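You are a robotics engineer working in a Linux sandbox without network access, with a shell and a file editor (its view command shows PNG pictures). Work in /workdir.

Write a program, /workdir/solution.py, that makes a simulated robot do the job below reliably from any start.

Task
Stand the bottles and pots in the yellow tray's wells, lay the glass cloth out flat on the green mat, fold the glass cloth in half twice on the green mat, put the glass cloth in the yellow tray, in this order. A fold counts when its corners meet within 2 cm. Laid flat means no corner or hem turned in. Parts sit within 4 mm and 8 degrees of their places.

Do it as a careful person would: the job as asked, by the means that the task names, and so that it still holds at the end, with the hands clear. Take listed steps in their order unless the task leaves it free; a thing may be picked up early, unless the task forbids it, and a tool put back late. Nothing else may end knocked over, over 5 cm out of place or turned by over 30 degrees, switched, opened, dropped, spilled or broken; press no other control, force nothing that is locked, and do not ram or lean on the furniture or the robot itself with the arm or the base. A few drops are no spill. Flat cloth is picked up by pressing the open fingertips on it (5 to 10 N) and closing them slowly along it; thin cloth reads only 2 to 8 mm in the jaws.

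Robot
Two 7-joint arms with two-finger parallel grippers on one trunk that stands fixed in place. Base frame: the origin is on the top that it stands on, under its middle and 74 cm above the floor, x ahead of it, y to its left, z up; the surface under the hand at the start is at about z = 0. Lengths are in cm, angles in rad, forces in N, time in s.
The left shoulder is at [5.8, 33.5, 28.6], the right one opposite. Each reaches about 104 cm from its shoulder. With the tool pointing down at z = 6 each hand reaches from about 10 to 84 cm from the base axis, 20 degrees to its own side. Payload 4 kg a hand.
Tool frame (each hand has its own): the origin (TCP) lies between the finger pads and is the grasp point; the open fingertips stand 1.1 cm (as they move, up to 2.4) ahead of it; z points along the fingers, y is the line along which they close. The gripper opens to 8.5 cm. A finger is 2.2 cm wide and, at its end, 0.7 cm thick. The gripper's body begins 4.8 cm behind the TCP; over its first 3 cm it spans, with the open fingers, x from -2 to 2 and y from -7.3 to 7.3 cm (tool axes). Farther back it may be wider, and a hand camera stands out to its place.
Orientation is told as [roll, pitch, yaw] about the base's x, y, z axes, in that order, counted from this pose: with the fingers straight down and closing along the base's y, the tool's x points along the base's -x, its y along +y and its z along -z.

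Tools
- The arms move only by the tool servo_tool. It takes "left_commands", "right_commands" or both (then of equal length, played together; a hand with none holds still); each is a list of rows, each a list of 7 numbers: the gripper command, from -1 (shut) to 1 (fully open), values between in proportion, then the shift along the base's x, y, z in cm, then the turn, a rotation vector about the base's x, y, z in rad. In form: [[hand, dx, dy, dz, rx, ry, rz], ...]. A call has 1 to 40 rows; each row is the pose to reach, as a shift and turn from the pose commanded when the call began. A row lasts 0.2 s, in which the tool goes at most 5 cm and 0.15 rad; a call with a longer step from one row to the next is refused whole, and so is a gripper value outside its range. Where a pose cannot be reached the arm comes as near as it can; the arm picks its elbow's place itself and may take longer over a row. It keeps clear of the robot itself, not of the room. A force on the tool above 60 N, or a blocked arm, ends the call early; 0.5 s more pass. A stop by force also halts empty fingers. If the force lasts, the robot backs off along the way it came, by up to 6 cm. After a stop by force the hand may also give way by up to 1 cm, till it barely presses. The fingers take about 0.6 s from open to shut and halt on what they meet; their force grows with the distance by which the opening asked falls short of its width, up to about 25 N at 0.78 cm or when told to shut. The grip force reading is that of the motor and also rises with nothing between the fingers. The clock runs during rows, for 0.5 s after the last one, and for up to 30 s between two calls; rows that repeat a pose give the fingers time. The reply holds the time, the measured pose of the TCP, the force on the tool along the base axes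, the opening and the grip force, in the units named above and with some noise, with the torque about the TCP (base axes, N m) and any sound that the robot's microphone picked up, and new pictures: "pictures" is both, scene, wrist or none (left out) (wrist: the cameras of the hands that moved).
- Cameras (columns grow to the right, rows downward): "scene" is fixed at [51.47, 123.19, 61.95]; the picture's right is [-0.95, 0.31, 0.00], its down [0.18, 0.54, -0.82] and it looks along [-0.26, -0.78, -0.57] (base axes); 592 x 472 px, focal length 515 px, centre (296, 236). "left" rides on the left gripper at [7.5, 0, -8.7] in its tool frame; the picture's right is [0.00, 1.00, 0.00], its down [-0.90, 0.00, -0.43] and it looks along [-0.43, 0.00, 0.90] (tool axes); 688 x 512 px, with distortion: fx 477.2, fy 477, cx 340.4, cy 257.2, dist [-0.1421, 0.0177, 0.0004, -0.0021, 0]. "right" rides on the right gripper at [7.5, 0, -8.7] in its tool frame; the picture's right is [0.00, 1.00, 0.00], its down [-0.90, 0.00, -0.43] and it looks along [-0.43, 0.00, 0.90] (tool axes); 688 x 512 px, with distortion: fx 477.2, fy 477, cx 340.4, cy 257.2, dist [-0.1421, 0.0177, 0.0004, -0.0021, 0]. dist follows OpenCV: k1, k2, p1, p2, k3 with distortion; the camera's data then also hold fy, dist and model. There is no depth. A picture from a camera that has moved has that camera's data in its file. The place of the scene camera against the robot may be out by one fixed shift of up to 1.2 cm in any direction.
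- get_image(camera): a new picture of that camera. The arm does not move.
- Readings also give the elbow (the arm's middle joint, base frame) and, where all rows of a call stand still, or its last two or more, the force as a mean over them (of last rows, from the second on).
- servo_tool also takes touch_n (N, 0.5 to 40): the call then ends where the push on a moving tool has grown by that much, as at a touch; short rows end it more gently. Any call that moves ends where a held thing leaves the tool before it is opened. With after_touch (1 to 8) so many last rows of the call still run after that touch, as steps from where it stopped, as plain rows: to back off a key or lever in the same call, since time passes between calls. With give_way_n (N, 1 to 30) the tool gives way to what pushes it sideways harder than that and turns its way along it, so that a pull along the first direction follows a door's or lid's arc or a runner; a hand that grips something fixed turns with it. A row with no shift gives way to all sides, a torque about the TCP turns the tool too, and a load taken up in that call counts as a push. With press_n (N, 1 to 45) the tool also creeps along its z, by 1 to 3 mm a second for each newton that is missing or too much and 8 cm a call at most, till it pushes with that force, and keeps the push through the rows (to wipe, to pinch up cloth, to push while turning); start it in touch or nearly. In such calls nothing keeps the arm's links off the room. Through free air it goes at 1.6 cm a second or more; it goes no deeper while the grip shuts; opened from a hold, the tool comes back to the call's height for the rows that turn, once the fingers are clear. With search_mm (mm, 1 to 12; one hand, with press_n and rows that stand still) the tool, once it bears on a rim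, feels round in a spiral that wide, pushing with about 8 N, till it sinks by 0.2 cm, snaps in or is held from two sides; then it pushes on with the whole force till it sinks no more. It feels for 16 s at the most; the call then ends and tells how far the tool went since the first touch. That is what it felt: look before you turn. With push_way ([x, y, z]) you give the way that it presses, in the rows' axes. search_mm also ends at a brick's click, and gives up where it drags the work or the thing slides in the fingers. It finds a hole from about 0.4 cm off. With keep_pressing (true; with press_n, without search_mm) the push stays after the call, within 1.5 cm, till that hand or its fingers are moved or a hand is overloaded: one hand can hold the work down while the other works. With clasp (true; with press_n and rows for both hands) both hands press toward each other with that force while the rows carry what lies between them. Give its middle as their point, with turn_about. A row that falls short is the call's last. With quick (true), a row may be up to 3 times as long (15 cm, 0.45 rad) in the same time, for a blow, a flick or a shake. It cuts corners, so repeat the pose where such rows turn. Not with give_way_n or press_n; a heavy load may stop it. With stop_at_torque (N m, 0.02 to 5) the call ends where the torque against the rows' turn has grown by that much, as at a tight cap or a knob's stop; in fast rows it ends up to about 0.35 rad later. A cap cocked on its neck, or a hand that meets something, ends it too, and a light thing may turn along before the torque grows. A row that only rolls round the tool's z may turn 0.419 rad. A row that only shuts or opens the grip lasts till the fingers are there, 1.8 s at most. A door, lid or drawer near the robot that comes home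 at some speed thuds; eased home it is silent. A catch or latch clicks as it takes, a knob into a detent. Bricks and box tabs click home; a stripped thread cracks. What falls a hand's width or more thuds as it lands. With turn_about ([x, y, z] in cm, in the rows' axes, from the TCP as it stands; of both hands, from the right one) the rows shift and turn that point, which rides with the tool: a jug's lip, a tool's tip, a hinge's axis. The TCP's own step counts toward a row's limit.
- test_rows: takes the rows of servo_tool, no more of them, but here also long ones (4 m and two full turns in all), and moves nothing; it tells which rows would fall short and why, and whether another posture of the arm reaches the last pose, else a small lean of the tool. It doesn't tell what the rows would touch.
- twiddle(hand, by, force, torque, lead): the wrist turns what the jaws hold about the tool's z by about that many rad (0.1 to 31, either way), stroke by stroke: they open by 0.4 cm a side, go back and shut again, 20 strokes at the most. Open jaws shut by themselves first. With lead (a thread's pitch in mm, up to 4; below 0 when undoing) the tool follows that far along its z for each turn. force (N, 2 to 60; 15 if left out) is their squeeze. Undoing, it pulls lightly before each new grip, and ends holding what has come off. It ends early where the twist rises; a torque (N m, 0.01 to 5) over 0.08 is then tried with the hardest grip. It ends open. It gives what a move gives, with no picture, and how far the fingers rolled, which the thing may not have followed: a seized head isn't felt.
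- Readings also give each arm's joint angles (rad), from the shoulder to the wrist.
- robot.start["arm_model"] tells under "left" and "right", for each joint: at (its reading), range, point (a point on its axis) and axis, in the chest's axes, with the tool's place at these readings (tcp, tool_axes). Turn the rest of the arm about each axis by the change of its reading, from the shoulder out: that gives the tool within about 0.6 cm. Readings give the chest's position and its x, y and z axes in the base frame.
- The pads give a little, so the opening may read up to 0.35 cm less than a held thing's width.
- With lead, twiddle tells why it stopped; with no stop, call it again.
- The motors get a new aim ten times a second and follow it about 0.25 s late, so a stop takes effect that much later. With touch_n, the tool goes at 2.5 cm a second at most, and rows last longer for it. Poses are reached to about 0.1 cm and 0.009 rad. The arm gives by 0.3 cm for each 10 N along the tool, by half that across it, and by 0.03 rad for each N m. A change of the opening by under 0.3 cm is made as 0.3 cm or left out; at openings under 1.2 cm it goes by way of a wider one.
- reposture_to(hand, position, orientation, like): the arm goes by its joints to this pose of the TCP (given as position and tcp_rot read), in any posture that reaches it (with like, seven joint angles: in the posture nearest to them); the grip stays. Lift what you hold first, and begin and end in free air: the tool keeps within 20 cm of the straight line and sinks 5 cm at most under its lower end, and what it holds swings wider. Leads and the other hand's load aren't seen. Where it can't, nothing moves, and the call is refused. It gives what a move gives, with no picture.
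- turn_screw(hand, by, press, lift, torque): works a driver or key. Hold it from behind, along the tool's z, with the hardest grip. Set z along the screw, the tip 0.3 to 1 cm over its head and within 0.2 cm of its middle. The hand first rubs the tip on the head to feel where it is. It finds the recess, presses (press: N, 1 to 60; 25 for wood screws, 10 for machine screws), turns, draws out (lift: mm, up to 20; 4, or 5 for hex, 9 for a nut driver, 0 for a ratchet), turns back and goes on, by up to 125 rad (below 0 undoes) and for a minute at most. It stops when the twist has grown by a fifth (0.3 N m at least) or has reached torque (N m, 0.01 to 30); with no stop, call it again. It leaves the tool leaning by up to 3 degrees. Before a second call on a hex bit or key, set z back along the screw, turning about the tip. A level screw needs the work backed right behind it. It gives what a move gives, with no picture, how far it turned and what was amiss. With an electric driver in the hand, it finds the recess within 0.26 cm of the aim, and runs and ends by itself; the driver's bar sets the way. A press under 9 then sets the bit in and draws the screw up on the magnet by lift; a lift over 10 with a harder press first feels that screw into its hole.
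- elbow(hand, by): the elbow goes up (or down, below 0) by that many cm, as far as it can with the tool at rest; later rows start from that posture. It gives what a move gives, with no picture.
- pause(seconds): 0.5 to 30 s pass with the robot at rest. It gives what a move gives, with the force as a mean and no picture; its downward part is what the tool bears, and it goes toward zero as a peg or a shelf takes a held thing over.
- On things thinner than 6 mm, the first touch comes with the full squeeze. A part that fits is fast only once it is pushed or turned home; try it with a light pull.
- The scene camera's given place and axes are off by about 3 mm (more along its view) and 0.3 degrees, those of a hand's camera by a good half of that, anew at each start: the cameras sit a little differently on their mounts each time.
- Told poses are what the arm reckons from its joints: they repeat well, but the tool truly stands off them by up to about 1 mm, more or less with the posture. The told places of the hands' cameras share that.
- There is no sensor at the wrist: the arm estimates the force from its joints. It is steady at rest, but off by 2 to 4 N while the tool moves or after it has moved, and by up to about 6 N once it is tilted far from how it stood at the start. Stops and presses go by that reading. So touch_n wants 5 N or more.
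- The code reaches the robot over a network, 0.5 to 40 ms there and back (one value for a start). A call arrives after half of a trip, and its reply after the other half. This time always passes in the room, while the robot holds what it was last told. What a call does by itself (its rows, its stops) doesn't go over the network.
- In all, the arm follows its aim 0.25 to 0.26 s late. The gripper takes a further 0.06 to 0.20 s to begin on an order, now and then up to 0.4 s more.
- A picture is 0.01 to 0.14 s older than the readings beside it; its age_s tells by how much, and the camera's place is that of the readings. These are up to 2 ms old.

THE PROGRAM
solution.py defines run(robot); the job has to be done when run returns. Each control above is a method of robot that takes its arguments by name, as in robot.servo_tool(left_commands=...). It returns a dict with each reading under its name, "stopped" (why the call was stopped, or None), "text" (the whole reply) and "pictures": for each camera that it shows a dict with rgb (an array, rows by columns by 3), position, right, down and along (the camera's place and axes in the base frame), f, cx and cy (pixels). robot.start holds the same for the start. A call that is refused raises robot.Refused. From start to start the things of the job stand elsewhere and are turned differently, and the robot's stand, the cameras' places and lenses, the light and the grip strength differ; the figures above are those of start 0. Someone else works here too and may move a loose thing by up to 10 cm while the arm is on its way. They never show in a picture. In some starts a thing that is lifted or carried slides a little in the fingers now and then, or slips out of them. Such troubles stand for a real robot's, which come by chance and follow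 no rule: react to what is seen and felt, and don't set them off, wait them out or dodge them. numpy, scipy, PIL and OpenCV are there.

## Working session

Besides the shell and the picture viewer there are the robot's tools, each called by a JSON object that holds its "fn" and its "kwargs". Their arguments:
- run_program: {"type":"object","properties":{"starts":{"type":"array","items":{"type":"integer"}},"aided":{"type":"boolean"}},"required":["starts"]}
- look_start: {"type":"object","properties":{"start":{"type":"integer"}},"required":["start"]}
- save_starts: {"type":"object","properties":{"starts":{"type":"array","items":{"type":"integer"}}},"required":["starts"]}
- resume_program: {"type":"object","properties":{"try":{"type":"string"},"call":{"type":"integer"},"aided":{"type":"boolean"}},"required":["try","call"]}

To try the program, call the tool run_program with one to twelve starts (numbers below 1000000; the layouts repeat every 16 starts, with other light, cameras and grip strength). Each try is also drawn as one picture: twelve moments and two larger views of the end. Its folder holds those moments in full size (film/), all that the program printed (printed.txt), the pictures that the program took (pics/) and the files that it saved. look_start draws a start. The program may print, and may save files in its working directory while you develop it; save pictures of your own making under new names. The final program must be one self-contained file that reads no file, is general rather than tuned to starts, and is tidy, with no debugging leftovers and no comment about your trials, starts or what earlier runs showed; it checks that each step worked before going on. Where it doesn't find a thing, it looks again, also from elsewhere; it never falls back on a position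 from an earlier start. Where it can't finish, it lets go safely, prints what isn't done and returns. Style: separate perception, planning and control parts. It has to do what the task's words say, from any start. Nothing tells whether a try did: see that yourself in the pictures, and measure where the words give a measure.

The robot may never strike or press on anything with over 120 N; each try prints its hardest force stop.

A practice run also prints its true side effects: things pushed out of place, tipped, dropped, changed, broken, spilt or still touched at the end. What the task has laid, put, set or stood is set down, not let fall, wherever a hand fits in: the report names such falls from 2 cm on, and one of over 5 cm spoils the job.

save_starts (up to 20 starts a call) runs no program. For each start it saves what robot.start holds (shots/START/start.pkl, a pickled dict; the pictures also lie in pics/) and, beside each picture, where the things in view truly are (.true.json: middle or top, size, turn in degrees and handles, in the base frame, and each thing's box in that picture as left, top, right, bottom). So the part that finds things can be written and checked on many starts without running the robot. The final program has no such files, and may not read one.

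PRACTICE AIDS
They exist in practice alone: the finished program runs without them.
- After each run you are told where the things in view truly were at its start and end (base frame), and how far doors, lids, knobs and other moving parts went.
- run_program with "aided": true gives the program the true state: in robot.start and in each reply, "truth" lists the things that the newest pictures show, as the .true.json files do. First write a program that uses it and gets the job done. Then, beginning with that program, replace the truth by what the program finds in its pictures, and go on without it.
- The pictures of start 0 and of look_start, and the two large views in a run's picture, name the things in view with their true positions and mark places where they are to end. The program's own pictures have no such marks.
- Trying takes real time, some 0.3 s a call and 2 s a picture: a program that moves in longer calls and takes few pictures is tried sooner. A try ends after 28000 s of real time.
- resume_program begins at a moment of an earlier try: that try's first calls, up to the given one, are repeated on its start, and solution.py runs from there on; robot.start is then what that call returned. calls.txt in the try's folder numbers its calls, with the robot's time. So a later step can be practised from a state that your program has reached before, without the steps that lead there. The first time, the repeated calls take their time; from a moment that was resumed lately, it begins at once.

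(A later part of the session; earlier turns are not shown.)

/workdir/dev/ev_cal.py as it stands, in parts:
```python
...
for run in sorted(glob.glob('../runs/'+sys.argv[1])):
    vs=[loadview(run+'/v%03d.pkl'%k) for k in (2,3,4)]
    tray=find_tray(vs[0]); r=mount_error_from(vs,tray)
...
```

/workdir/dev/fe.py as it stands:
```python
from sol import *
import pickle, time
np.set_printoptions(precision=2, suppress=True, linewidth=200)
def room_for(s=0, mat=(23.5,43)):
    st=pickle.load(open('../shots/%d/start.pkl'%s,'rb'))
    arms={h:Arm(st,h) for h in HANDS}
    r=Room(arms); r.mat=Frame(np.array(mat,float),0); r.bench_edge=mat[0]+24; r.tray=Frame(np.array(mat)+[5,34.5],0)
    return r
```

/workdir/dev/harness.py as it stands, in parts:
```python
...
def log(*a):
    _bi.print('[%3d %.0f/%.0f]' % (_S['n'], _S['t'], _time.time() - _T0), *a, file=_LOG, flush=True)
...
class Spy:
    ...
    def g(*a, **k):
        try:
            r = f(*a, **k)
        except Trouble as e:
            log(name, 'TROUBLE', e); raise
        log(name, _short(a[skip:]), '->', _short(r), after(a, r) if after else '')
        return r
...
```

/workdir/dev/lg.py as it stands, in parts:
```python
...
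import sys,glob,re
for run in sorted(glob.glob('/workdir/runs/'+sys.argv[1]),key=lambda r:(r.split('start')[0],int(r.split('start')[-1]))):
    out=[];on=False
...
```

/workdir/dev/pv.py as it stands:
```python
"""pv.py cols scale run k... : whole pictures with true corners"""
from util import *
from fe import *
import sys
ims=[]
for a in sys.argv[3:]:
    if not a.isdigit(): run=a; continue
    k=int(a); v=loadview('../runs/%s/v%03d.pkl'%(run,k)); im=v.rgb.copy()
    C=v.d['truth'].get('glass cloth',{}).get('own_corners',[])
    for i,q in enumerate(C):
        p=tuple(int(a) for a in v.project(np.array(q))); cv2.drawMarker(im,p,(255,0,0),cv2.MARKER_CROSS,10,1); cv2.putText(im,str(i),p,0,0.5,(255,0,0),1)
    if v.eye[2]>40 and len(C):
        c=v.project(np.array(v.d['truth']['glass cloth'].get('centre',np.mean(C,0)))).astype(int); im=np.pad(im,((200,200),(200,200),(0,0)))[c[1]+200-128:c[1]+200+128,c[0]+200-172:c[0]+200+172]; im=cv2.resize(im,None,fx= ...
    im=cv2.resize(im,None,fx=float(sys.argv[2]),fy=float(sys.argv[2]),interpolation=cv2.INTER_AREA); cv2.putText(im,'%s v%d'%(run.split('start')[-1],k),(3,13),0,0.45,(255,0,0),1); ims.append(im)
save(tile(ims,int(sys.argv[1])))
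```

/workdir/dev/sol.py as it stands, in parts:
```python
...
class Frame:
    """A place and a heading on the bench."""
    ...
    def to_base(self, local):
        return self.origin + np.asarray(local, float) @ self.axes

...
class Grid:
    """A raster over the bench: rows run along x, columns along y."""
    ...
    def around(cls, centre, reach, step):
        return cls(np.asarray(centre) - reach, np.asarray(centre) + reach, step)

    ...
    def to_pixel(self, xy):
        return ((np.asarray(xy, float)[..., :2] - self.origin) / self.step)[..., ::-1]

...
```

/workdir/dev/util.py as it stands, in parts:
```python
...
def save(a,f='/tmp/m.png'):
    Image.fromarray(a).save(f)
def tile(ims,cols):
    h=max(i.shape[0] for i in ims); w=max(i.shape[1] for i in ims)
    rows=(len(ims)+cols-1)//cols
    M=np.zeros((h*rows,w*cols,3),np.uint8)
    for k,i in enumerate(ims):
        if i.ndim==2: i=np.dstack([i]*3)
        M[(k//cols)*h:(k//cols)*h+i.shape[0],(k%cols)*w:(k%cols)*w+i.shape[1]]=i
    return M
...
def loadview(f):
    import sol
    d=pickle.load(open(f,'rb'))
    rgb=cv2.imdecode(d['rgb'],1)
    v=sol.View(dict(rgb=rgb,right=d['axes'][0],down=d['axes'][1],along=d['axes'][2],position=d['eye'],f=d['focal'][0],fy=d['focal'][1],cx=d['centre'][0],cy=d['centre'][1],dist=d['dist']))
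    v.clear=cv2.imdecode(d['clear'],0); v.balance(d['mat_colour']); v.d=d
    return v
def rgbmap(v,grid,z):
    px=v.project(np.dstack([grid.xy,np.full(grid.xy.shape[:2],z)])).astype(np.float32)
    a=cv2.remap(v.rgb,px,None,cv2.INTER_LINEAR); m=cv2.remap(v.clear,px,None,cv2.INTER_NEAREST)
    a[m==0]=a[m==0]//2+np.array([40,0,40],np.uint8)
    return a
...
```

{"fn": "run_program", "kwargs": {"starts": [0,1,2,8,10], "aided": true}}

```text
start 0: the program ran to its end; ended at 384 s after 205 calls; force stops 0; side effects: none; picture: runs/026_start0/film.png
truly, at the start (base frame, cm): resin bottle middle [4.3, 13.6, 4.1], turned 131.0 degrees; hardener bottle middle [0.7, 56.9, 3.3], turned 13.0 degrees; pigment pot middle [11.6, 15.8, 2.1], turned -127.0 degrees; gel coat pot middle [5.5, 73.2, 2.4], turned -13.0 degrees; glass cloth middle [31.0, 5.8, 2.0], its own corners [[25.6, 0.7, 0.9], [28.2, 13.8, 0.1], [24.0, 10.5, 3.4], [41.3, -0.9, 0.1]], 27% lying open; green mat top [23.5, 43.0, 0.3], turned -90.0 degrees; yellow tray top [32.1, 77.5, 0.4], turned -90.0 degrees; yellow tray middle [28.5, 77.5, 1.2], turned 90.0 degrees; shackle pack middle [28.5, -15.0, 0.8], turned 5.0 degrees
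truly, at the end (base frame, cm): resin bottle middle [17.8, 69.6, 4.5], turned -139.0 degrees; hardener bottle middle [17.7, 74.6, 3.7], turned 73.0 degrees; pigment pot middle [17.8, 79.0, 2.5], turned 22.0 degrees; gel coat pot middle [17.8, 84.8, 2.8], turned -28.0 degrees; glass cloth middle [27.3, 9.9, 0.4], its own corners [[43.6, 0.5, 0.1], [15.5, -5.2, 0.7], [10.8, 22.9, 0.4], [37.1, 22.1, 0.4]], 86% lying open; green mat top [23.5, 43.0, 0.3], turned -90.0 degrees; yellow tray top [32.1, 77.5, 0.4], turned -90.0 degrees; shackle pack middle [28.5, -15.0, 0.8], turned 5.0 degrees; brown mailer right inner wall middle [32.0, -26.6, 0.2], turned to 0.0 degrees (shut 90.0, open 0.0); brown mailer right outer wall middle [32.0, -33.5, 0.2], turned to -0.0 degrees (shut 90.0, open 0.0); brown mailer right front ear middle [40.4, -34.6, 0.2], turned to -0.0 degrees (shut 90.0, open 0.0); brown mailer right back ear middle [23.6, -34.6, 0.2], turned to 0.0 degrees (shut 90.0, open 0.0); brown mailer right lid wing middle [15.0, -35.5, 0.2], turned to 0.0 degrees (shut 90.0, open 0.0)
truly, parts that move: brown mailer right front ear turns from 90 (shut) to 0 (open) degrees: -0 at the start, -0 to -0 on the way, -0 at the end; brown mailer right inner wall turns from 90 (shut) to 0 (open) degrees: 0 at the start, 0 to 0 on the way, 0 at the end; brown mailer right wall top turns from 90 (shut) to 0 (open) degrees: 0 at the start, 0 to 0 on the way, 0 at the end; brown mailer right outer wall turns from 90 (shut) to 0 (open) degrees: -0 at the start, -0 to -0 on the way, -0 at the end; brown mailer right back ear turns from 90 (shut) to 0 (open) degrees: 0 at the start, 0 to 0 on the way, 0 at the end; brown mailer back wall turns from 90 (shut) to 0 (open) degrees: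 -0 at the start, -0 to -0 on the way, -0 at the end; brown mailer right lid wing turns from 90 (shut) to 0 (open) degrees: 0 at the start, 0 to 0 on the way, 0 at the end; brown mailer lid turns from 90 (shut) to 0 (open) degrees: -0 at the start, -0 to -0 on the way, -0 at the end

start 1: the program ran to its end; ended at 768 s after 358 calls; force stops 0; side effects: none; picture: runs/026_start1/film.png
truly, at the start (base frame, cm): resin bottle middle [14.8, 6.8, 4.1], turned -178.0 degrees; hardener bottle middle [5.7, 73.2, 3.3], turned -74.0 degrees; pigment pot middle [15.4, 0.3, 2.1], turned -79.0 degrees; gel coat pot middle [3.6, 65.6, 2.4], turned -173.0 degrees; glass cloth middle [33.6, 1.9, 2.0], its own corners [[30.5, -3.0, 1.8], [30.4, 8.2, 1.0], [27.1, 5.4, 2.8], [44.3, -7.6, 0.2]], 25% lying open; green mat top [23.5, 38.0, 0.3], turned -90.0 degrees; yellow tray top [32.1, 72.5, 0.4], turned -90.0 degrees; yellow tray middle [28.5, 72.5, 1.2], turned 90.0 degrees; shackle pack middle [28.5, -20.0, 0.8], turned 5.0 degrees
truly, at the end (base frame, cm): resin bottle middle [17.9, 64.5, 4.5], turned -27.0 degrees; hardener bottle middle [17.8, 69.5, 3.7], turned -89.0 degrees; pigment pot middle [17.8, 73.8, 2.5], turned 71.0 degrees; gel coat pot middle [17.8, 79.7, 2.8], turned 172.0 degrees; glass cloth middle [28.7, 35.4, 0.5], its own corners [[13.7, 50.9, 0.7], [43.8, 48.9, 0.4], [43.7, 19.8, 0.4], [13.0, 20.5, 0.5]], 96% lying open; green mat top [23.5, 38.0, 0.3], turned -90.0 degrees; yellow tray top [32.2, 72.4, 0.4], turned -90.0 degrees; yellow tray middle [28.6, 72.4, 1.2], turned 90.0 degrees; repair kit leaflet middle [-12.6, 46.0, 13.3], turned 92.0 degrees; shackle pack middle [28.5, -20.0, 0.8], turned 5.0 degrees
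truly, parts that move: brown mailer right outer wall turns from 90 (shut) to 0 (open) degrees: -0 at the start, -0 to -0 on the way, -0 at the end; brown mailer right wall top turns from 90 (shut) to 0 (open) degrees: 0 at the start, 0 to 0 on the way, 0 at the end; brown mailer right inner wall turns from 90 (shut) to 0 (open) degrees: 0 at the start, 0 to 0 on the way, 0 at the end; brown mailer right back ear turns from 90 (shut) to 0 (open) degrees: 0 at the start, 0 to 0 on the way, 0 at the end; brown mailer right lid wing turns from 90 (shut) to 0 (open) degrees: 0 at the start, 0 to 0 on the way, 0 at the end; brown mailer lid turns from 90 (shut) to 0 (open) degrees: -0 at the start, -0 to -0 on the way, -0 at the end; brown mailer tuck flap turns from 90 (shut) to 0 (open) degrees: -0 at the start, -0 to -0 on the way, -0 at the end; brown mailer right front ear turns from 90 (shut) to 0 (open) degrees: -0 at the start, -0 to -0 on the way, -0 at the end

start 2: the program ran to its end; ended at 718 s after 335 calls; force stops 0; side effects: none; picture: runs/026_start2/film.png
truly, at the start (base frame, cm): resin bottle middle [13.8, 9.3, 4.1], turned -88.0 degrees; hardener bottle middle [3.1, 69.5, 3.3], turned -111.0 degrees; pigment pot middle [7.8, 8.1, 2.1], turned -157.0 degrees; gel coat pot middle [1.6, 77.3, 2.4], turned -120.0 degrees; glass cloth middle [27.0, 3.9, 1.7], its own corners [[19.3, 1.9, 2.7], [23.3, 13.7, 0.3], [24.7, 9.7, 1.8], [35.5, -8.6, 0.1]], 29% lying open; green mat top [23.5, 43.0, 0.3], turned -90.0 degrees; yellow tray top [32.1, 77.5, 0.4], turned -90.0 degrees; shackle pack middle [28.5, -15.0, 0.8], turned 5.0 degrees; brown mailer right inner wall middle [32.0, -26.6, 0.2], turned to 0.0 degrees (shut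 90.0, open 0.0); yellow tray middle [28.5, 77.5, 1.2], turned 90.0 degrees; brown mailer right wall top middle [32.0, -30.0, 0.2], turned to 0.0 degrees (shut 90.0, open 0.0)
truly, at the end (base frame, cm): resin bottle middle [18.0, 69.8, 4.5], turned 1.0 degrees; hardener bottle middle [18.0, 74.6, 3.7], turned -125.0 degrees; pigment pot middle [18.2, 79.2, 2.5], turned -82.0 degrees; gel coat pot middle [18.4, 85.0, 2.8], turned -136.0 degrees; glass cloth middle [31.0, 76.0, 1.1], its own corners [[22.3, 67.9, 1.5], [23.1, 68.4, 1.3], [22.5, 73.4, 1.6], [23.9, 72.9, 1.1]], 27% lying open; green mat top [23.5, 43.0, 0.3], turned -90.0 degrees; yellow tray top [32.5, 77.2, 0.4], turned -91.0 degrees; brown mailer front wall middle [40.5, -46.0, 0.2], turned to 0.0 degrees (shut 90.0, open 0.0); brown mailer middle [32.0, -46.0, 0.2], turned 90.0 degrees; brown mailer right front ear middle [40.4, -34.6, 0.2], turned to -0.0 degrees (shut 90.0, open 0.0); brown mailer left front ear middle [40.4, -57.4, 0.2], turned to -0.0 degrees (shut 90.0, open 0.0); brown mailer right outer wall middle [32.0, -33.5, 0.2], turned to -0.0 degrees (shut 90.0, open 0.0); brown mailer back wall middle [23.4, -46.0, 0.2], turned to -0.0 degrees (shut 90.0, open 0.0); brown mailer left outer wall middle [32.0, -58.5, 0.2], turned to -0.0 degrees (shut 90.0, open 0.0); brown mailer right wall top middle [32.0, -30.0, 0.2], turned to 0.0 degrees (shut 90.0, open 0.0); brown mailer right back ear middle [23.6, -34.6, 0.2], turned to 0.0 degrees (shut 90.0, open 0.0)
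truly, parts that move: brown mailer right inner wall turns from 90 (shut) to 0 (open) degrees: 0 at the start, 0 to 0 on the way, 0 at the end; brown mailer right wall top turns from 90 (shut) to 0 (open) degrees: 0 at the start, 0 to 0 on the way, 0 at the end; brown mailer right front ear turns from 90 (shut) to 0 (open) degrees: -0 at the start, -0 to -0 on the way, -0 at the end; brown mailer right outer wall turns from 90 (shut) to 0 (open) degrees: -0 at the start, -0 to -0 on the way, -0 at the end; brown mailer front wall turns from 90 (shut) to 0 (open) degrees: 0 at the start, 0 to 0 on the way, 0 at the end; brown mailer right back ear turns from 90 (shut) to 0 (open) degrees: 0 at the start, 0 to 0 on the way, 0 at the end; brown mailer back wall turns from 90 (shut) to 0 (open) degrees: -0 at the start, -0 to -0 on the way, -0 at the end; brown mailer left front ear turns from 90 (shut) to 0 (open) degrees: -0 at the start, -0 to -0 on the way, -0 at the end

start 8: the program ran to its end; ended at 687 s after 318 calls; force stops 0; side effects: none; picture: runs/026_start8/film.png
truly, at the start (base frame, cm): resin bottle middle [11.9, 6.4, 4.1], turned -32.0 degrees; hardener bottle middle [2.3, 62.8, 3.3], turned 168.0 degrees; pigment pot middle [11.1, -7.1, 2.1], turned -35.0 degrees; gel coat pot middle [3.3, 73.3, 2.4], turned 174.0 degrees; glass cloth middle [31.3, -8.6, 2.0], its own corners [[29.1, -13.3, 0.4], [26.6, -1.1, 0.1], [24.0, -1.6, 2.0], [42.7, -14.5, 0.1]], 25% lying open; green mat top [23.5, 33.0, 0.3], turned -90.0 degrees; yellow tray top [32.1, 67.5, 0.4], turned -90.0 degrees; yellow tray middle [28.5, 67.5, 1.2], turned 90.0 degrees; shackle pack middle [28.5, -25.0, 0.8], turned 5.0 degrees
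truly, at the end (base frame, cm): resin bottle middle [18.1, 59.4, 4.5], turned 134.0 degrees; hardener bottle middle [18.1, 64.4, 3.7], turned 153.0 degrees; pigment pot middle [18.0, 68.8, 2.5], turned 114.0 degrees; gel coat pot middle [18.0, 74.7, 2.8], turned 159.0 degrees; glass cloth middle [38.4, 3.3, 0.7], its own corners [[39.9, 23.9, 2.6], [38.8, 7.4, 0.1], [44.7, -17.9, 0.1], [21.0, 0.2, 0.3]], 65% lying open; green mat top [23.5, 33.0, 0.3], turned -90.0 degrees; yellow tray top [32.4, 67.4, 0.4], turned -89.0 degrees; shackle pack middle [28.5, -25.0, 0.8], turned 5.0 degrees; brown mailer right inner wall middle [32.0, -36.6, 0.2], turned to 0.0 degrees (shut 90.0, open 0.0); brown mailer right front ear middle [40.4, -44.6, 0.2], turned to -0.0 degrees (shut 90.0, open 0.0); brown mailer right outer wall middle [32.0, -43.5, 0.2], turned to -0.0 degrees (shut 90.0, open 0.0); brown mailer right back ear middle [23.6, -44.6, 0.2], turned to 0.0 degrees (shut 90.0, open 0.0); brown mailer front wall middle [40.5, -56.0, 0.2], turned to 0.0 degrees (shut 90.0, open 0.0); brown mailer right lid wing middle [15.0, -45.5, 0.2], turned to 0.0 degrees (shut 90.0, open 0.0); brown mailer middle [32.0, -56.0, 0.2], turned 90.0 degrees
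truly, parts that move: brown mailer right front ear turns from 90 (shut) to 0 (open) degrees: -0 at the start, -0 to -0 on the way, -0 at the end; brown mailer right outer wall turns from 90 (shut) to 0 (open) degrees: -0 at the start, -0 to -0 on the way, -0 at the end; brown mailer right wall top turns from 90 (shut) to 0 (open) degrees: 0 at the start, 0 to 0 on the way, 0 at the end; brown mailer right inner wall turns from 90 (shut) to 0 (open) degrees: 0 at the start, 0 to 0 on the way, 0 at the end; brown mailer front wall turns from 90 (shut) to 0 (open) degrees: 0 at the start, 0 to 0 on the way, 0 at the end; brown mailer right back ear turns from 90 (shut) to 0 (open) degrees: 0 at the start, 0 to 0 on the way, 0 at the end; brown mailer back wall turns from 90 (shut) to 0 (open) degrees: -0 at the start, -0 to -0 on the way, -0 at the end; brown mailer right lid wing turns from 90 (shut) to 0 (open) degrees: 0 at the start, 0 to 0 on the way, 0 at the end

start 10: the program ran to its end; ended at 773 s after 347 calls; force stops 0; side effects: none; picture: runs/026_start10/film.png
truly, at the start (base frame, cm): resin bottle middle [5.9, 11.5, 4.1], turned -166.0 degrees; hardener bottle middle [2.1, 68.6, 3.3], turned -91.0 degrees; pigment pot middle [8.2, -1.4, 2.1], turned -117.0 degrees; gel coat pot middle [0.6, 76.5, 2.4], turned 42.0 degrees; glass cloth middle [26.4, 0.5, 2.3], its own corners [[24.6, -4.8, 0.5], [25.6, 6.6, 0.1], [19.8, 4.3, 3.9], [36.8, -10.2, 0.1]], 24% lying open; green mat top [18.5, 38.0, 0.3], turned -90.0 degrees; yellow tray top [27.1, 72.5, 0.4], turned -90.0 degrees; shackle pack middle [23.5, -20.0, 0.8], turned 5.0 degrees
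truly, at the end (base frame, cm): resin bottle middle [12.7, 64.7, 4.5], turned 91.0 degrees; hardener bottle middle [12.8, 69.7, 3.7], turned -106.0 degrees; pigment pot middle [12.8, 74.3, 2.5], turned -27.0 degrees; gel coat pot middle [12.8, 80.1, 2.8], turned 27.0 degrees; glass cloth middle [26.1, 13.7, 1.2], its own corners [[24.3, -7.3, 0.1], [24.3, 20.8, 0.7], [19.4, 31.7, 0.5], [26.5, 12.4, 0.1]], 38% lying open; green mat top [18.5, 38.0, 0.3], turned -90.0 degrees; yellow tray top [27.2, 72.5, 0.4], turned -90.0 degrees; shackle pack middle [23.5, -20.0, 0.8], turned 5.0 degrees; brown mailer right inner wall middle [27.0, -31.6, 0.2], turned to 0.0 degrees (shut 90.0, open 0.0); brown mailer right outer wall middle [27.0, -38.5, 0.2], turned to -0.0 degrees (shut 90.0, open 0.0); brown mailer right front ear middle [35.4, -39.6, 0.2], turned to -0.0 degrees (shut 90.0, open 0.0)
truly, parts that move: brown mailer right inner wall turns from 90 (shut) to 0 (open) degrees: 0 at the start, 0 to 0 on the way, 0 at the end; brown mailer right lid wing turns from 90 (shut) to 0 (open) degrees: 0 at the start, 0 to 0 on the way, 0 at the end; brown mailer lid turns from 90 (shut) to 0 (open) degrees: -0 at the start, -0 to -0 on the way, -0 at the end; brown mailer left lid wing turns from 90 (shut) to 0 (open) degrees: 0 at the start, 0 to 0 on the way, 0 at the end; brown mailer right outer wall turns from 90 (shut) to 0 (open) degrees: -0 at the start, -0 to -0 on the way, -0 at the end; brown mailer right wall top turns from 90 (shut) to 0 (open) degrees: 0 at the start, 0 to 0 on the way, 0 at the end; brown mailer right back ear turns from 90 (shut) to 0 (open) degrees: 0 at the start, 0 to 0 on the way, 0 at the end; brown mailer right front ear turns from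 90 (shut) to 0 (open) degrees: -0 at the start, -0 to -0 on the way, -0 at the end
```

```bash
cd /workdir; python3 dev/lg.py '026*' -t
```

```text
026_start0 |begun 113 199/216| 
  v24 A265 c0 0.27 tip l [0.28] 
  v26 A396 c2 14.2x28.0 m2.1 b2.4 0.4 hem lr [0.0,0.24] !the cloth is not in the fingers 
  v29 A384 c0 14.1x27.6 m1.9 b1.8 0.39 ends lr [0.24,0.53] 
  v32 A605 c2 0.62 (h) (h) hem lr [0.24,0.21] REF !the right arm found no way (it found no way there; n REF !the right arm found no way (it found no way there; n REF !the right arm found no way (it found no way there; n REF !the right arm found no way (it found no way there; n REF !the right arm found no way (it found no way there; n REF !the right arm found no way (it found no way there; n NOTE not done: spreading, folding and stowing the cloth [199 384/574]
026_start1 REF !the left arm found no way (it found no way there; no !the pigment pot is no longer where it stood; looking |begun 141 251/271| 
  v31 A249 c1 0.25 (p) tip l [0.27] 
  v33 A515 c3 0.52 hem lr [0.2,0.27] 
  v37 A971 c1 31.4x31.5 m2.1 b3.0 0.97 (h) (h) hem lr [0.12,0.2] STOP((left hand): arm was blocked (forearm on something outside);) STOP((left hand): arm was blocked (forearm on something outside);) STOP((left hand): arm was blocked (forearm on something outside);) !the hands were held up with the cloth 
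  v41 A323 c0 0.38 (e) ends lr [0.2,0.0] !the cloth is not in the fingers 
  v44 A331 c0 0.39 (e) ends lr [0.16,0.16] 
  v47 A909 c1 29.0x31.2 m1.9 b2.3 0.91 tip l [0.2] 
  v49 A423 c1 0.44 (p) ends lr [0.2,0.27] 
  v52 A404 c2 0.42 (p) ends lr [0.23,0.31] 
  v55 A408 c2 0.41 ends lr [0.23,0.2] 
  v58 A863 c2 0.87 hem lr [0.2,0.2] NOTE not done: spreading, folding and stowing the cloth [357 768/1214]
026_start2 |begun 121 232/262| 
  v25 A321 c0 0.29 tip l [0.32] 
  v27 A504 c1 0.51 (p) ends lr [0.15,0.21] 
  v30 A768 c1 0.77 (h) (h) hem lr [0.0,0.21] !the cloth is not in the fingers 
  v33 A756 c0 0.75 ends lr [0.25,0.15] 
  v36 A789 c2 0.79 (h) (h) (h) hem lr [0.21,0.21] 
  v39 A951 c1 30.8x31.2 m1.2 b1.6 0.95 F0 (h) hem lr [0.15,0.25] 
  v42 A980 c3 31.3x31.5 m0.7 b1.0 0.97 F0 crease lr [0.21,0.21] 
  v45 A494 c4 15.6x31.9 m0.7 b0.9 0.49 F1<0.9,1.7> crease l [0.36] 
  v47 A252 c3 16.1x15.8 m0.7 b1.0 0.26 F2<1.9> packet l [0.25] 
  v50 A255 c4 15.9x16.1 m0.8 b0.7 0.27 F2<5.5> !the yellow tray is not to be seen NOTE not done: spreading, folding and stowing the cloth [335 718/1154]
026_start8 |begun 113 201/214| 
  v24 A255 c1 0.25 tip l [0.19] 
  v26 A576 c3 0.57 (p) (p) ends lr [0.25,0.25] 
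  v29 A637 c1 0.63 (h) (h) hem lr [0.19,0.28] 
  v32 A951 c2 30.9x31.1 m0.5 b1.5 0.96 F0 hem lr [0.15,0.19] STOP((right hand): held thing left tool; commanded pose is now me) 
  v35 A555 c1 0.57 (p) tip l [0.19] 
  v37 A582 c3 0.59 hem lr [0.28,0.25] 
  v40 A951 c3 30.6x31.2 m1.3 b1.5 0.94 F0 crease lr STOP((right hand): held thing left tool; commanded pose is now me) [0.25,0.09] !a hand did not get there (stopped in row 3 (right ha 
  v43 A876 c3 28.2x31.2 m1.2 b1.3 0.88 tip l [0.15] 
  v45 A469 c0 0.47 ends lr [0.25,0.4] 
  v48 A511 c0 0.52 ends lr [0.19,0.25] NOTE not done: spreading, folding and stowing the cloth [318 687/1091]
026_start10 !the resin bottle is no longer where it stood; lookin |begun 132 251/275| 
  v27 A235 c1 0.24 (p) tip l [0.19] 
  v29 A710 c3 0.72 hem lr [0.19,0.26] 
  v32 A957 c2 29.7x31.6 m0.4 b0.5 1.0 hem lr [0.19,0.19] 
  v35 A950 c2 29.4x31.8 m0.7 b0.8 0.99 hem lr [0.26,0.19] 
  v38 A917 c1 28.7x31.8 m0.7 b1.0 1.0 (h) hem lr [0.26,0.19] STOP(right hand out of reach, approached as far as arm can: row 7) 
  v41 A960 c1 119.8x31.5 m1.0 b89.8 0.98 tip l [0.26] 
  v43 A597 c1 0.61 hem lr [0.32,0.26] 
  v46 A831 c1 0.85 (h) hem lr [0.19,0.29] 
  v49 A838 c1 0.89 (h) (h) (p) tip l [0.19] 
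  v51 A368 c0 0.38 ends lr [0.03,0.26] !the cloth is not in the fingers NOTE not done: spreading, folding and stowing the cloth [347 773/1185]
```

```bash
cd /workdir/dev; python3 pv.py 4 0.5 026_start1 37 47 58 026_start2 39 42 45 47 50 026_start8 32 40 43 026_start10 32 35 38 41 46; grep -h "REFUSED" ../runs/026_start0/log.txt ../runs/026_start1/log.txt | cut -c1-400 | sort -u -k4 | head -3; grep -B3 -m1 REFUSED ../runs/026_start0/log.txt | cut -c1-420
```

```text
[ 16 34/38] REFUSED reposture_to it found no way there; nothing moved
[197 382/573] REFUSED reposture_to it found no way there; nothing moved
[187 355/506] look_closely () -> [0.22 0.79] v33
[188 355/507] look_closely () -> [-0.06  0.16] v34
[192 363/529] PINCH [0.24, 0.21]
[197 382/573] REFUSED reposture_to it found no way there; nothing moved
```

View /tmp/m.png

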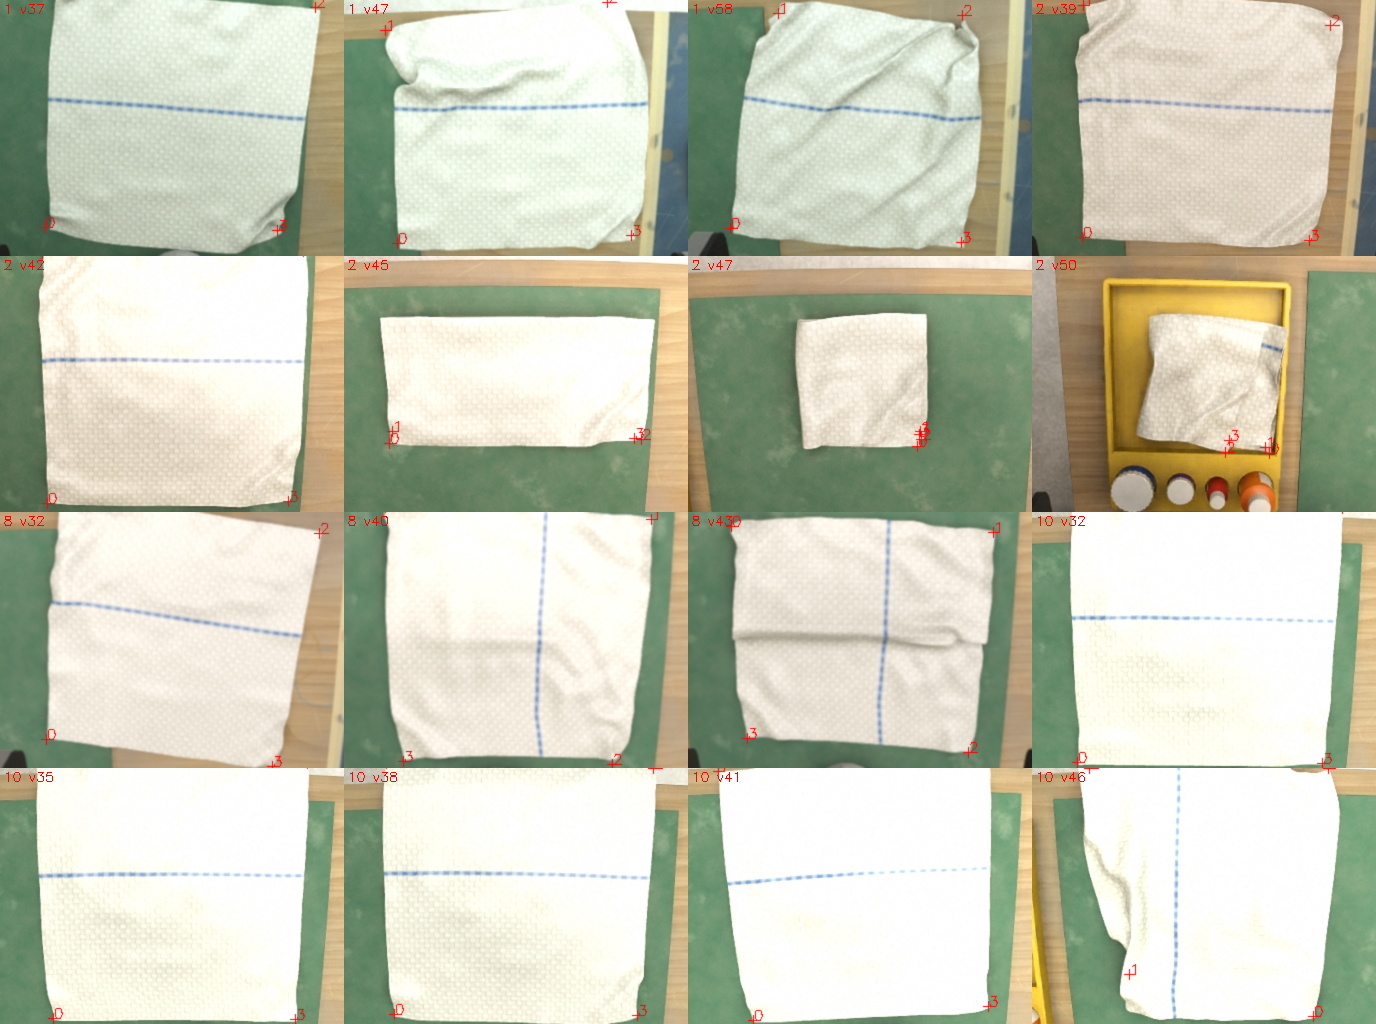

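```bash
cd /workdir; grep -n -A9 "v32" runs/026_start0/log.txt | grep -v PICKUP | cut -c1-330 | head -8; sed -n '190,199p' runs/026_start0/calls.txt | cut -c1-260; echo; grep -B4 -A1 "^\[ 16" runs/026_start1/log.txt | cut -c1-250; sed -n '15,17p' runs/026_start1/calls.txt | cut -c1-300; echo; grep -A12 "v37" runs/026_start1/log.txt | grep -E "PERFORM|blocked" | cut -c1-330; echo;  grep -E "v32|v35|v38" runs/026_start10/log.txt | cut -c1-300
```

```text
44:[181 340/489] look_at_cloth () -> cloth ('v32', 605, 2, '(F([23.89 13.53] 0.174), [23.69 27.17], 4.51, 6.19)', (0.62, [[40.7, 8.3, 0.2], [18.1, -1.1, 0.1], [10.7, 25.0, 0.4], [19.8, 22.5, 0.4]]))
45-[181 340/489] folds_seen () -> None gaps [ 9.44 23.66 24.48 25.27 27.13 34.34] z [0.2 0.1 0.4 0.4]
49-[181 340/491] PERFORM {'right': ('[16.42  0.72]', '(2.62, 0.00)', '[19.08  1.95  3.1 ]', '[0. 0.]'), 'left': ('[34.94  7.71]', '(3.91, 0.00)', '[36.37  3.21  3.1 ]', '[0. 0.]')}
50-[187 355/506] look_closely () -> [0.22 0.79] v33
51-[188 355/507] look_closely () -> [-0.06  0.16] v34
52-[192 363/529] PINCH [0.24, 0.21]
53-[197 382/573] REFUSED reposture_to it found no way there; nothing moved
190 358.1 s servo_tool
191 361.6 s servo_tool
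192 363.0 s servo_tool
193 371.7 s servo_tool
194 375.6 s servo_tool
195 378.9 s servo_tool
196 380.2 s servo_tool
197 381.5 s servo_tool
198 382.7 s servo_tool
199 383.7 s servo_tool

[  6 15/15] find_mat () -> F([23.86 37.01] 0.007) 
[  8 19/23] find_tray () -> F([28.9  71.94] 0.010) 
[ 16 34/38] REFUSED reposture_to it found no way there; nothing moved
[ 16 34/38] TROUBLE the left arm found no way (it found no way there; nothing moved); looking again
[ 20 39/44] find_mat () -> F([24.   37.13] 0.008) 
15 32.4 s servo_tool
16 33.6 s servo_tool
17 34.9 s servo_tool

[185 364/491] PERFORM {'right': ('[38.74 18.1 ]', '(3.83, 0.00)', '[40.68 -6.    3.1 ]', '[0. 0.]'), 'left': ('[40.29 44.2 ]', '(-3.95, 0.00)', '[40.7  17.07  3.1 ]', '[0. 0.]')}
[197 396/547]   . servo_tool stopped in row 30 (left hand): the arm was blocked (forearm on something outside); the commande  [11.71, 23.64, 33.75] [10.15, 0.36, 34.08]
[198 398/551]   . servo_tool stopped in row 3 (left hand): the arm was blocked (forearm on something outside); the commanded  [11.37, 22.44, 33.53] [8.97, -0.92, 34.06]
[199 400/555]   . servo_tool stopped in row 3 (left hand): the arm was blocked (forearm on something outside); the commanded  [11.06, 21.17, 33.33] [7.79, -2.2, 34.09]

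[181 368/491] look_at_cloth () -> cloth ('v32', 957, 2, '(F([26.78 35.57] -0.011), [29.68 31.65], 0.36, 0.48)', (1.0, [[12.3, 51.7, 0.6], [43.6, 50.8, 0.1], [43.4, 19.5, 0.1], [12.2, 20.2, 0.5]]))
[205 424/582] look_at_cloth () -> cloth ('v35', 950, 2, '(F([26.92 36.02] 0.003), [29.35 31.75], 0.67, 0.80)', (0.99, [[12.5, 51.1, 0.5], [43.5, 51.6, 0.1], [43.7, 20.2, -0.3], [12.4, 20.0, 0.5]]))
[229 480/669] look_at_cloth () -> cloth ('v38', 917, 1, '(F([27.62 36.05] -0.022), [28.73 31.75], 0.73, 0.99)', (1.0, [[14.2, 51.6, 0.4], [44.7, 51.3, -0.9], [44.3, 19.9, -0.9], [14.2, 20.5, 0.4]]))
```

```bash
cd /workdir; sed -n 1,215p src/40_planning.py
```

```text
# ======================================================================================
# Planning: the arms, the room, and ways through it
# ======================================================================================

SAFE_HEIGHT = 20.0


def fill_box(low, high, radius):
    """Balls (rows of x, y, z, radius) that fill a box."""
    ticks = [np.linspace(a + radius, b - radius, max(1, int(np.ceil((b - a) / radius)) - 1)) for a, b in zip(low, high)]
    centres = np.stack(np.meshgrid(*ticks), -1).reshape(-1, 3)
    return np.c_[centres, np.full(len(centres), radius)]


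def fill_rod(a, b, radius):
    centres = np.linspace(a, b, int(norm(np.subtract(b, a)) / 2.5) + 2)
    return np.c_[centres, np.full(len(centres), radius)]


def placed(balls, pose):
    return np.c_[pose[0] + balls[:, :3] @ pose[1].T, balls[:, 3]]


def gap_between(some, others):
    return (cdist(some[:, :3], others[:, :3]) - some[:, 3:] - others[:, 3]).min()


def finger_balls(opening):
    """The fingers and their links, in the tool frame."""
    inner, tip = opening / 2, fingertip_reach(opening)
    one = np.vstack([fill_box((-1.15, inner - 0.05, tip - 4.0), (1.15, inner + 0.85, tip + 0.05), 0.45),
                     fill_box((-1.0, inner + 0.2, tip - 4.0), (1.0, inner + 1.6, tip - 1.6), 0.7),
                     fill_box((-1.9, inner - 0.2, tip - 6.4), (1.9, inner + 2.8, tip - 3.9), 0.9)])
    return np.vstack([one, one * [1, -1, 1, 1]])


HAND_BODY = np.vstack([fill_box((-2, -7.3, -9.0), (2, 7.3, -4.8), 1.5),
                       fill_box((3, -2.4, -12.5), (10.2, 2.4, -7.0), 1.5),
                       fill_box((3, -4.8, -20.0), (10.2, 4.8, -14.5), 2.0),
                       fill_box((-7, -2.5, -12.5), (-3, 2.5, -8.0), 1.5),
                       fill_rod((0, 0, -11.5), (0, 0, -31.0), 4.7)])


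def hand_balls(pose, opening):
    return placed(np.vstack([finger_balls(opening), HAND_BODY]), pose)


class Arm:
    """The kinematics of one arm."""

    def __init__(self, start, hand):
        model = start['arm_model'][hand]
        chest, origin = np.array(start['chest axes'], float).T, np.array(start['chest position'], float)
        self.low, self.high = np.array(model['range']).T + [[0.03], [-0.03]]
        self.points = np.array(model['point']) @ chest.T + origin
        self.pivots = np.array([unit(a) for a in model['axis']]) @ chest.T
        self.tool = (chest @ model['tcp'] + origin, nearest_rotation(chest @ np.array(model['tool_axes']).T))
        self.tool, self.points, self.pivots = self.forward(-np.array(model['at']))
        self.base = self.points[0, :2]

    def forward(self, joints):
        """The tool's pose, and a point on each joint's axis with that axis."""
        axes, shift = np.eye(3), np.zeros(3)
        points, pivots = np.zeros((7, 3)), np.zeros((7, 3))
        for i, step in enumerate(Rotation.from_rotvec(self.pivots * np.asarray(joints)[:, None]).as_matrix()):
            points[i], pivots[i] = axes @ self.points[i] + shift, axes @ self.pivots[i]
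            axes = axes @ step
            shift = points[i] - axes @ self.points[i]
        return (axes @ self.tool[0] + shift, axes @ self.tool[1]), points, pivots

    def follow(self, pose, joints):
        """The joints near the given ones that reach the pose, or None."""
        joints = np.array(joints, float)
        for _ in range(15):
            (position, axes), points, pivots = self.forward(joints)
            error = np.r_[(pose[0] - position) / 30, turn_between(axes, pose[1])]
            if norm(error) < 2e-3:
                return joints
            jacobian = np.vstack([np.cross(pivots, position - points).T / 30, pivots.T]) * [1, 1, 0.3, 1, 1, 1, 1]
            step = jacobian.T @ np.linalg.solve(jacobian @ jacobian.T + 1e-3 * np.eye(6), error)
            step[2] *= 0.3
            joints = np.clip(joints + step * min(1, 0.4 / np.abs(step).max()), self.low, self.high)
        return None

    def posture(self, pose):
        """The joints that reach the pose with the elbow at its highest, or None."""
        upper, lower = norm(self.points[3] - self.points[1]), norm(self.points[5] - self.points[3])
        span = pose[0] - pose[1][:, 2] * norm(self.tool[0] - self.points[5]) - at(self.base, self.points[1, 2])
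        bend = (span @ span - upper ** 2 - lower ** 2) / (2 * upper * lower)
        if not np.cos(self.high[3]) < bend < 0.97:
            return None
        elbow = np.arccos(bend)
        shoulder = np.arctan2(norm(span[:2]), span[2]) - np.arctan2(lower * np.sin(elbow), upper + lower * bend)
        joints = np.array([heading(span) * np.sign(self.pivots[0, 2]), shoulder, 0, elbow, 0, 0, 0])
        (_, axes), _, pivots = self.forward(joints)
        wrist = nearest_rotation(np.column_stack([np.cross(pivots[5], pivots[4]), pivots[5], pivots[4]]))
        a, b, c = Rotation.from_matrix(wrist.T @ pose[1] @ axes.T @ wrist).as_euler('ZYZ')
        if abs(a) > np.pi / 2:
            a, b, c = wrap(a + np.pi), -b, wrap(c + np.pi)
        joints[4:] = a, b, c * np.sign(pivots[6] @ pivots[4])
        if np.any(joints < self.low) or np.any(joints > self.high):
            return None
        return self.follow(pose, joints)

    def column_balls(self):
        return fill_rod(at(self.base, 1.0), at(self.base, self.points[1, 2]), 4.9)

    def link_balls(self, joints):
        points = self.forward(joints)[1]
        return np.vstack([fill_rod(points[1], points[3], 5.6), fill_rod(points[3], points[5], 5.2)])

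    def balls(self, joints, opening):
        return np.vstack([self.link_balls(joints), hand_balls(self.forward(joints)[0], opening)])


class Room:
    """What is known of the bench and the things on it, as room to keep clear of."""

    def __init__(self, arms):
        self.arms = arms
        self.mat = None
        self.bench_edge = None
        self.board_votes = np.zeros(len(BOARD_PLACES))
        self.tray = None
        self.cloth = None
        self.standing = {}   # container: (x, y, z) of its foot

    def surface(self, xy):
        return MAT_TOP if np.abs(self.mat.to_local(xy)).max() < MAT_SIDE / 2 else 0.0

    def well_foot(self, kind):
        return at(self.tray.to_base(kind.well_at), TRAY_FLOOR)

    def fixed_distance(self, p):
        """Distance from the camera pole between the arms, and from the wall and the instruction
        board behind the mat."""
        pole = segment_distance(p, (0, 0, 8), (-13, 0, 75)) - 2.2
        foot = np.maximum(segment_distance(p[..., :2], (-0.5, 0), (-10, 0)) - 5.8, p[..., 2] - 11)
        if self.mat is None:
            return np.minimum(pole, foot)
        local, z = self.mat.to_local(p), p[..., 2]
        ahead, aside = np.moveaxis(BOARD_PLACES[np.argmax(self.board_votes)].to_local(local), -1, 0)
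        board = np.maximum.reduce([(ahead - 0.5) * np.sin(BOARD_SLOPE) + z * np.cos(BOARD_SLOPE),
                                   np.abs(aside) - BOARD_WIDTH / 2 - 1, z - BOARD_HEIGHT])
        return np.minimum.reduce([pole, foot, board, local[..., 0] + 48.5])

    def on_bench(self, xy):
        free = self.fixed_distance(np.concatenate([xy, np.zeros_like(xy[..., :1])], -1)) > 0
        if self.tray is not None:
            free &= box_distance(self.tray.to_local(xy), TRAY_SIZE / 2) > 0
        return free & (xy[..., 0] < self.bench_edge)

    def cloth_ground(self, xy):
        ahead, aside = np.moveaxis(self.mat.to_local(xy), -1, 0)
        return (xy[..., 0] < self.bench_edge - 0.3) & (ahead > -MAT_SIDE / 2) & (aside < 47) & (norm(xy) > 7)

    def clearance(self, balls, skip=None):
        p, gaps = balls[:, :3], []
        if self.tray is not None:
            local = self.tray.to_local(p)
            gaps.append(np.maximum(box_distance(np.c_[local, p[:, 2]], np.r_[TRAY_SIZE / 2, TRAY_TOP - 0.6]),
                                   -box_distance(local - RECESS_AT, RECESS_SIDE / 2)))
        for kind, foot in self.standing.items():
            if kind is not skip:
                off = norm(p[:, :2] - foot[:2])
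                for radius, top in ((kind.radius, kind.shoulder + 0.4), (kind.cap_radius, kind.height)):
                    gaps.append(box_distance(np.c_[off, p[:, 2] - foot[2]], (radius, top)))
        return float((np.minimum.reduce(gaps + [self.fixed_distance(p)]) - balls[:, 3]).min())

    def hand_clearance(self, pose, opening, skip=None):
        """The gap between a hand and the room, the arms' columns included."""
        balls = hand_balls(pose, opening)
        columns = [(segment_distance(balls[:, :3], at(arm.base), at(arm.base, arm.points[1, 2])) - balls[:, 3]).min() - 6.0
                   for arm in self.arms.values()]
        return min(self.clearance(balls, skip), *columns)

    def swing_is_clear(self, hand, start, end, other_arm):
        """Whether the straight way between two postures keeps well off everything."""
        for joints in np.linspace(start, end, 3 + int(np.abs(end - start).max() / 0.15))[1:-1]:
            balls = self.arms[hand].balls(joints, OPEN)
            if self.clearance(balls) < 1.5 or (balls[:, 2] - balls[:, 3]).min() < 9 or gap_between(balls, other_arm) < 0:
                return False
        return True

    def postures_along(self, hand, poses, joints):
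        """The joints at each pose in turn, or None where the arm cannot follow with its links clear."""
        arm, postures = self.arms[hand], []
        for pose in poses:
            joints = None if joints is None else arm.follow(pose, joints)
            if joints is None or abs(joints[2]) > 1.0 or self.clearance(arm.link_balls(joints)) < 2:
                return None
            postures.append(joints)
        return postures

    def can_follow(self, hand, poses):
        return self.postures_along(hand, poses, self.arms[hand].posture(poses[0])) is not None

    def arms_apart(self, postures, opening):
        return gap_between(*(self.arms[hand].balls(postures[hand], opening) for hand in HANDS))


def between(start, end, step=3.0, step_turn=0.25):
    """Poses along the straight way from one pose to another, the first left out."""
    spin = turn_between(start[1], end[1])
    count = max(1, int(np.ceil(max(norm(end[0] - start[0]) / step, norm(spin) / step_turn))))
    return [(start[0] + s * (end[0] - start[0]), Rotation.from_rotvec(s * spin).as_matrix() @ start[1])
            for s in np.arange(1, count + 1) / count]


def raised(pose, by):
    return pose[0] + by * UP, pose[1]


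def backed(pose, by):
    return pose[0] - by * pose[1][:, 2], pose[1]
```

```bash
cd /workdir/dev; cat util.py fe.py | head -60; grep -h -B3 -E "PINCH.*0\.0[ ,\]3]" ../runs/026_start{0,1,2,10}/log.txt | grep -v PICKUP | cut -c1-260
```

```text
import json, glob, os, pickle
import numpy as np
from PIL import Image
def loadpic(f):
    d=json.load(open(f[:-4]+'.json')); d['rgb']=np.array(Image.open(f).convert('RGB')); return d
def save(a,f='/tmp/m.png'):
    Image.fromarray(a).save(f)
def tile(ims,cols):
    h=max(i.shape[0] for i in ims); w=max(i.shape[1] for i in ims)
    rows=(len(ims)+cols-1)//cols
    M=np.zeros((h*rows,w*cols,3),np.uint8)
    for k,i in enumerate(ims):
        if i.ndim==2: i=np.dstack([i]*3)
        M[(k//cols)*h:(k//cols)*h+i.shape[0],(k%cols)*w:(k%cols)*w+i.shape[1]]=i
    return M
import cv2
def loadview(f):
    import sol
    d=pickle.load(open(f,'rb'))
    rgb=cv2.imdecode(d['rgb'],1)
    v=sol.View(dict(rgb=rgb,right=d['axes'][0],down=d['axes'][1],along=d['axes'][2],position=d['eye'],f=d['focal'][0],fy=d['focal'][1],cx=d['centre'][0],cy=d['centre'][1],dist=d['dist']))
    v.clear=cv2.imdecode(d['clear'],0); v.balance(d['mat_colour']); v.d=d
    return v
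def rgbmap(v,grid,z):
    px=v.project(np.dstack([grid.xy,np.full(grid.xy.shape[:2],z)])).astype(np.float32)
    a=cv2.remap(v.rgb,px,None,cv2.INTER_LINEAR); m=cv2.remap(v.clear,px,None,cv2.INTER_NEAREST)
    a[m==0]=a[m==0]//2+np.array([40,0,40],np.uint8)
    return a
def masked(v):
    a=v.rgb.copy(); cs=cv2.findContours(1-v.clear,cv2.RETR_LIST,cv2.CHAIN_APPROX_NONE)[0]; cv2.drawContours(a,cs,-1,(255,0,255),1); return a
def room_of(v):
    import fe, sol
    r=fe.room_for(0,v.d['mat'][0]); r.bench_edge=v.d['edge']; return r
def draw_cloth(v,c,low=(5,-20),high=(52,68),step=0.2,z=0.4,text='',truth=True):
    import sol
    g=sol.Grid(low,high,step); im=np.ascontiguousarray(rgbmap(v,g,z))
    P=lambda xy:tuple(int(round(a)) for a in g.to_pixel(xy))
    if c is not None:
        for p,s in zip(c.points[::2],c.sure[::2]): cv2.circle(im,P(p),0,(255,0,255) if s else (0,0,0),-1)
        for t in c.tips: cv2.circle(im,P(t.xy),5,(255,0,0) if t.square else (0,0,255),2 if t.square else 1)
        text+=' A%.0f'%c.area
    t=v.d['truth'].get('glass cloth') if truth else None
    if t:
        for i,q in enumerate(t['own_corners']):
            xy=v.lift(np.array(q[:2]),q[2],z); cv2.drawMarker(im,P(xy),(0,110,255),cv2.MARKER_CROSS,8,1); cv2.putText(im,'%d'%i,(P(xy)[0]+4,P(xy)[1]-3),0,0.4,(0,60,255),1)
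        text+=' %s'%t.get('lies_open')
    cv2.putText(im,text,(3,13),0,0.45,(255,255,0),1)
    return im
from sol import *
import pickle, time
np.set_printoptions(precision=2, suppress=True, linewidth=200)
def room_for(s=0, mat=(23.5,43)):
    st=pickle.load(open('../shots/%d/start.pkl'%s,'rb'))
    arms={h:Arm(st,h) for h in HANDS}
    r=Room(arms); r.mat=Frame(np.array(mat,float),0); r.bench_edge=mat[0]+24; r.tray=Frame(np.array(mat)+[5,34.5],0)
    return r
```

```bash
cd /workdir/dev; cat > pp.py <<'E'
"""pp.py cols scale pattern [fail|all]: close-ups before pinches with planned fingertips"""
from util import *
from fe import *
import sys,re,sol
cols,scale=int(sys.argv[1]),float(sys.argv[2]); ims=[]
def arr(s): return np.array([float(x) for x in s.strip('[]() ').replace(',',' ').split()])
for run in sorted(glob.glob('/workdir/runs/'+sys.argv[3])):
    parts={};seen=[]
    for l in open(run+'/log.txt'):
        if 'PERFORM' in l: parts={h:(arr(a),arr(b)) for h,a,b in re.findall(r"'(left|right)': \('([^']*)', '([^']*)'",l)}; seen=[]
        m=re.search(r"look_closely \(\) -> (\[.*\]) v(\d+)",l)
        if m: seen.append((arr(m.group(1)),int(m.group(2))))
        m=re.search(r"PINCH (\[.*\])",l)
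        if m:
            for (h,(xy,hold)),(sh,k),o in zip(parts.items(),seen,arr(m.group(1))):
                if sys.argv[4]=='fail' and o>0.13: continue
                v=loadview(run+'/v%03d.pkl'%k); g=sol.Grid.around(xy+sh,8,0.05); im=np.ascontiguousarray(rgbmap(v,g,0.4))
                F=Frame(xy+sh,hold[0])
                for s in (-1,1):
                    cv2.polylines(im,[np.array([g.to_pixel(F.to_base(p)) for p in ((-1.1,2.1*s),(1.1,2.1*s),(1.1,2.8*s),(-1.1,2.8*s))]).astype(np.int32)],True,(255,0,0),1)
                im=cv2.resize(im,None,fx=scale,fy=scale,interpolation=cv2.INTER_AREA)
                cv2.putText(im,'%s v%d %s %.2f lean %.2f'%(run.split('start')[-1],k,h[0],o,hold[1]),(3,13),0,0.45,(255,0,0),1); ims.append(im)
save(tile(ims,cols))
E
python3 pp.py 4 0.9 '026*' fail
```

```text
(no output)
```

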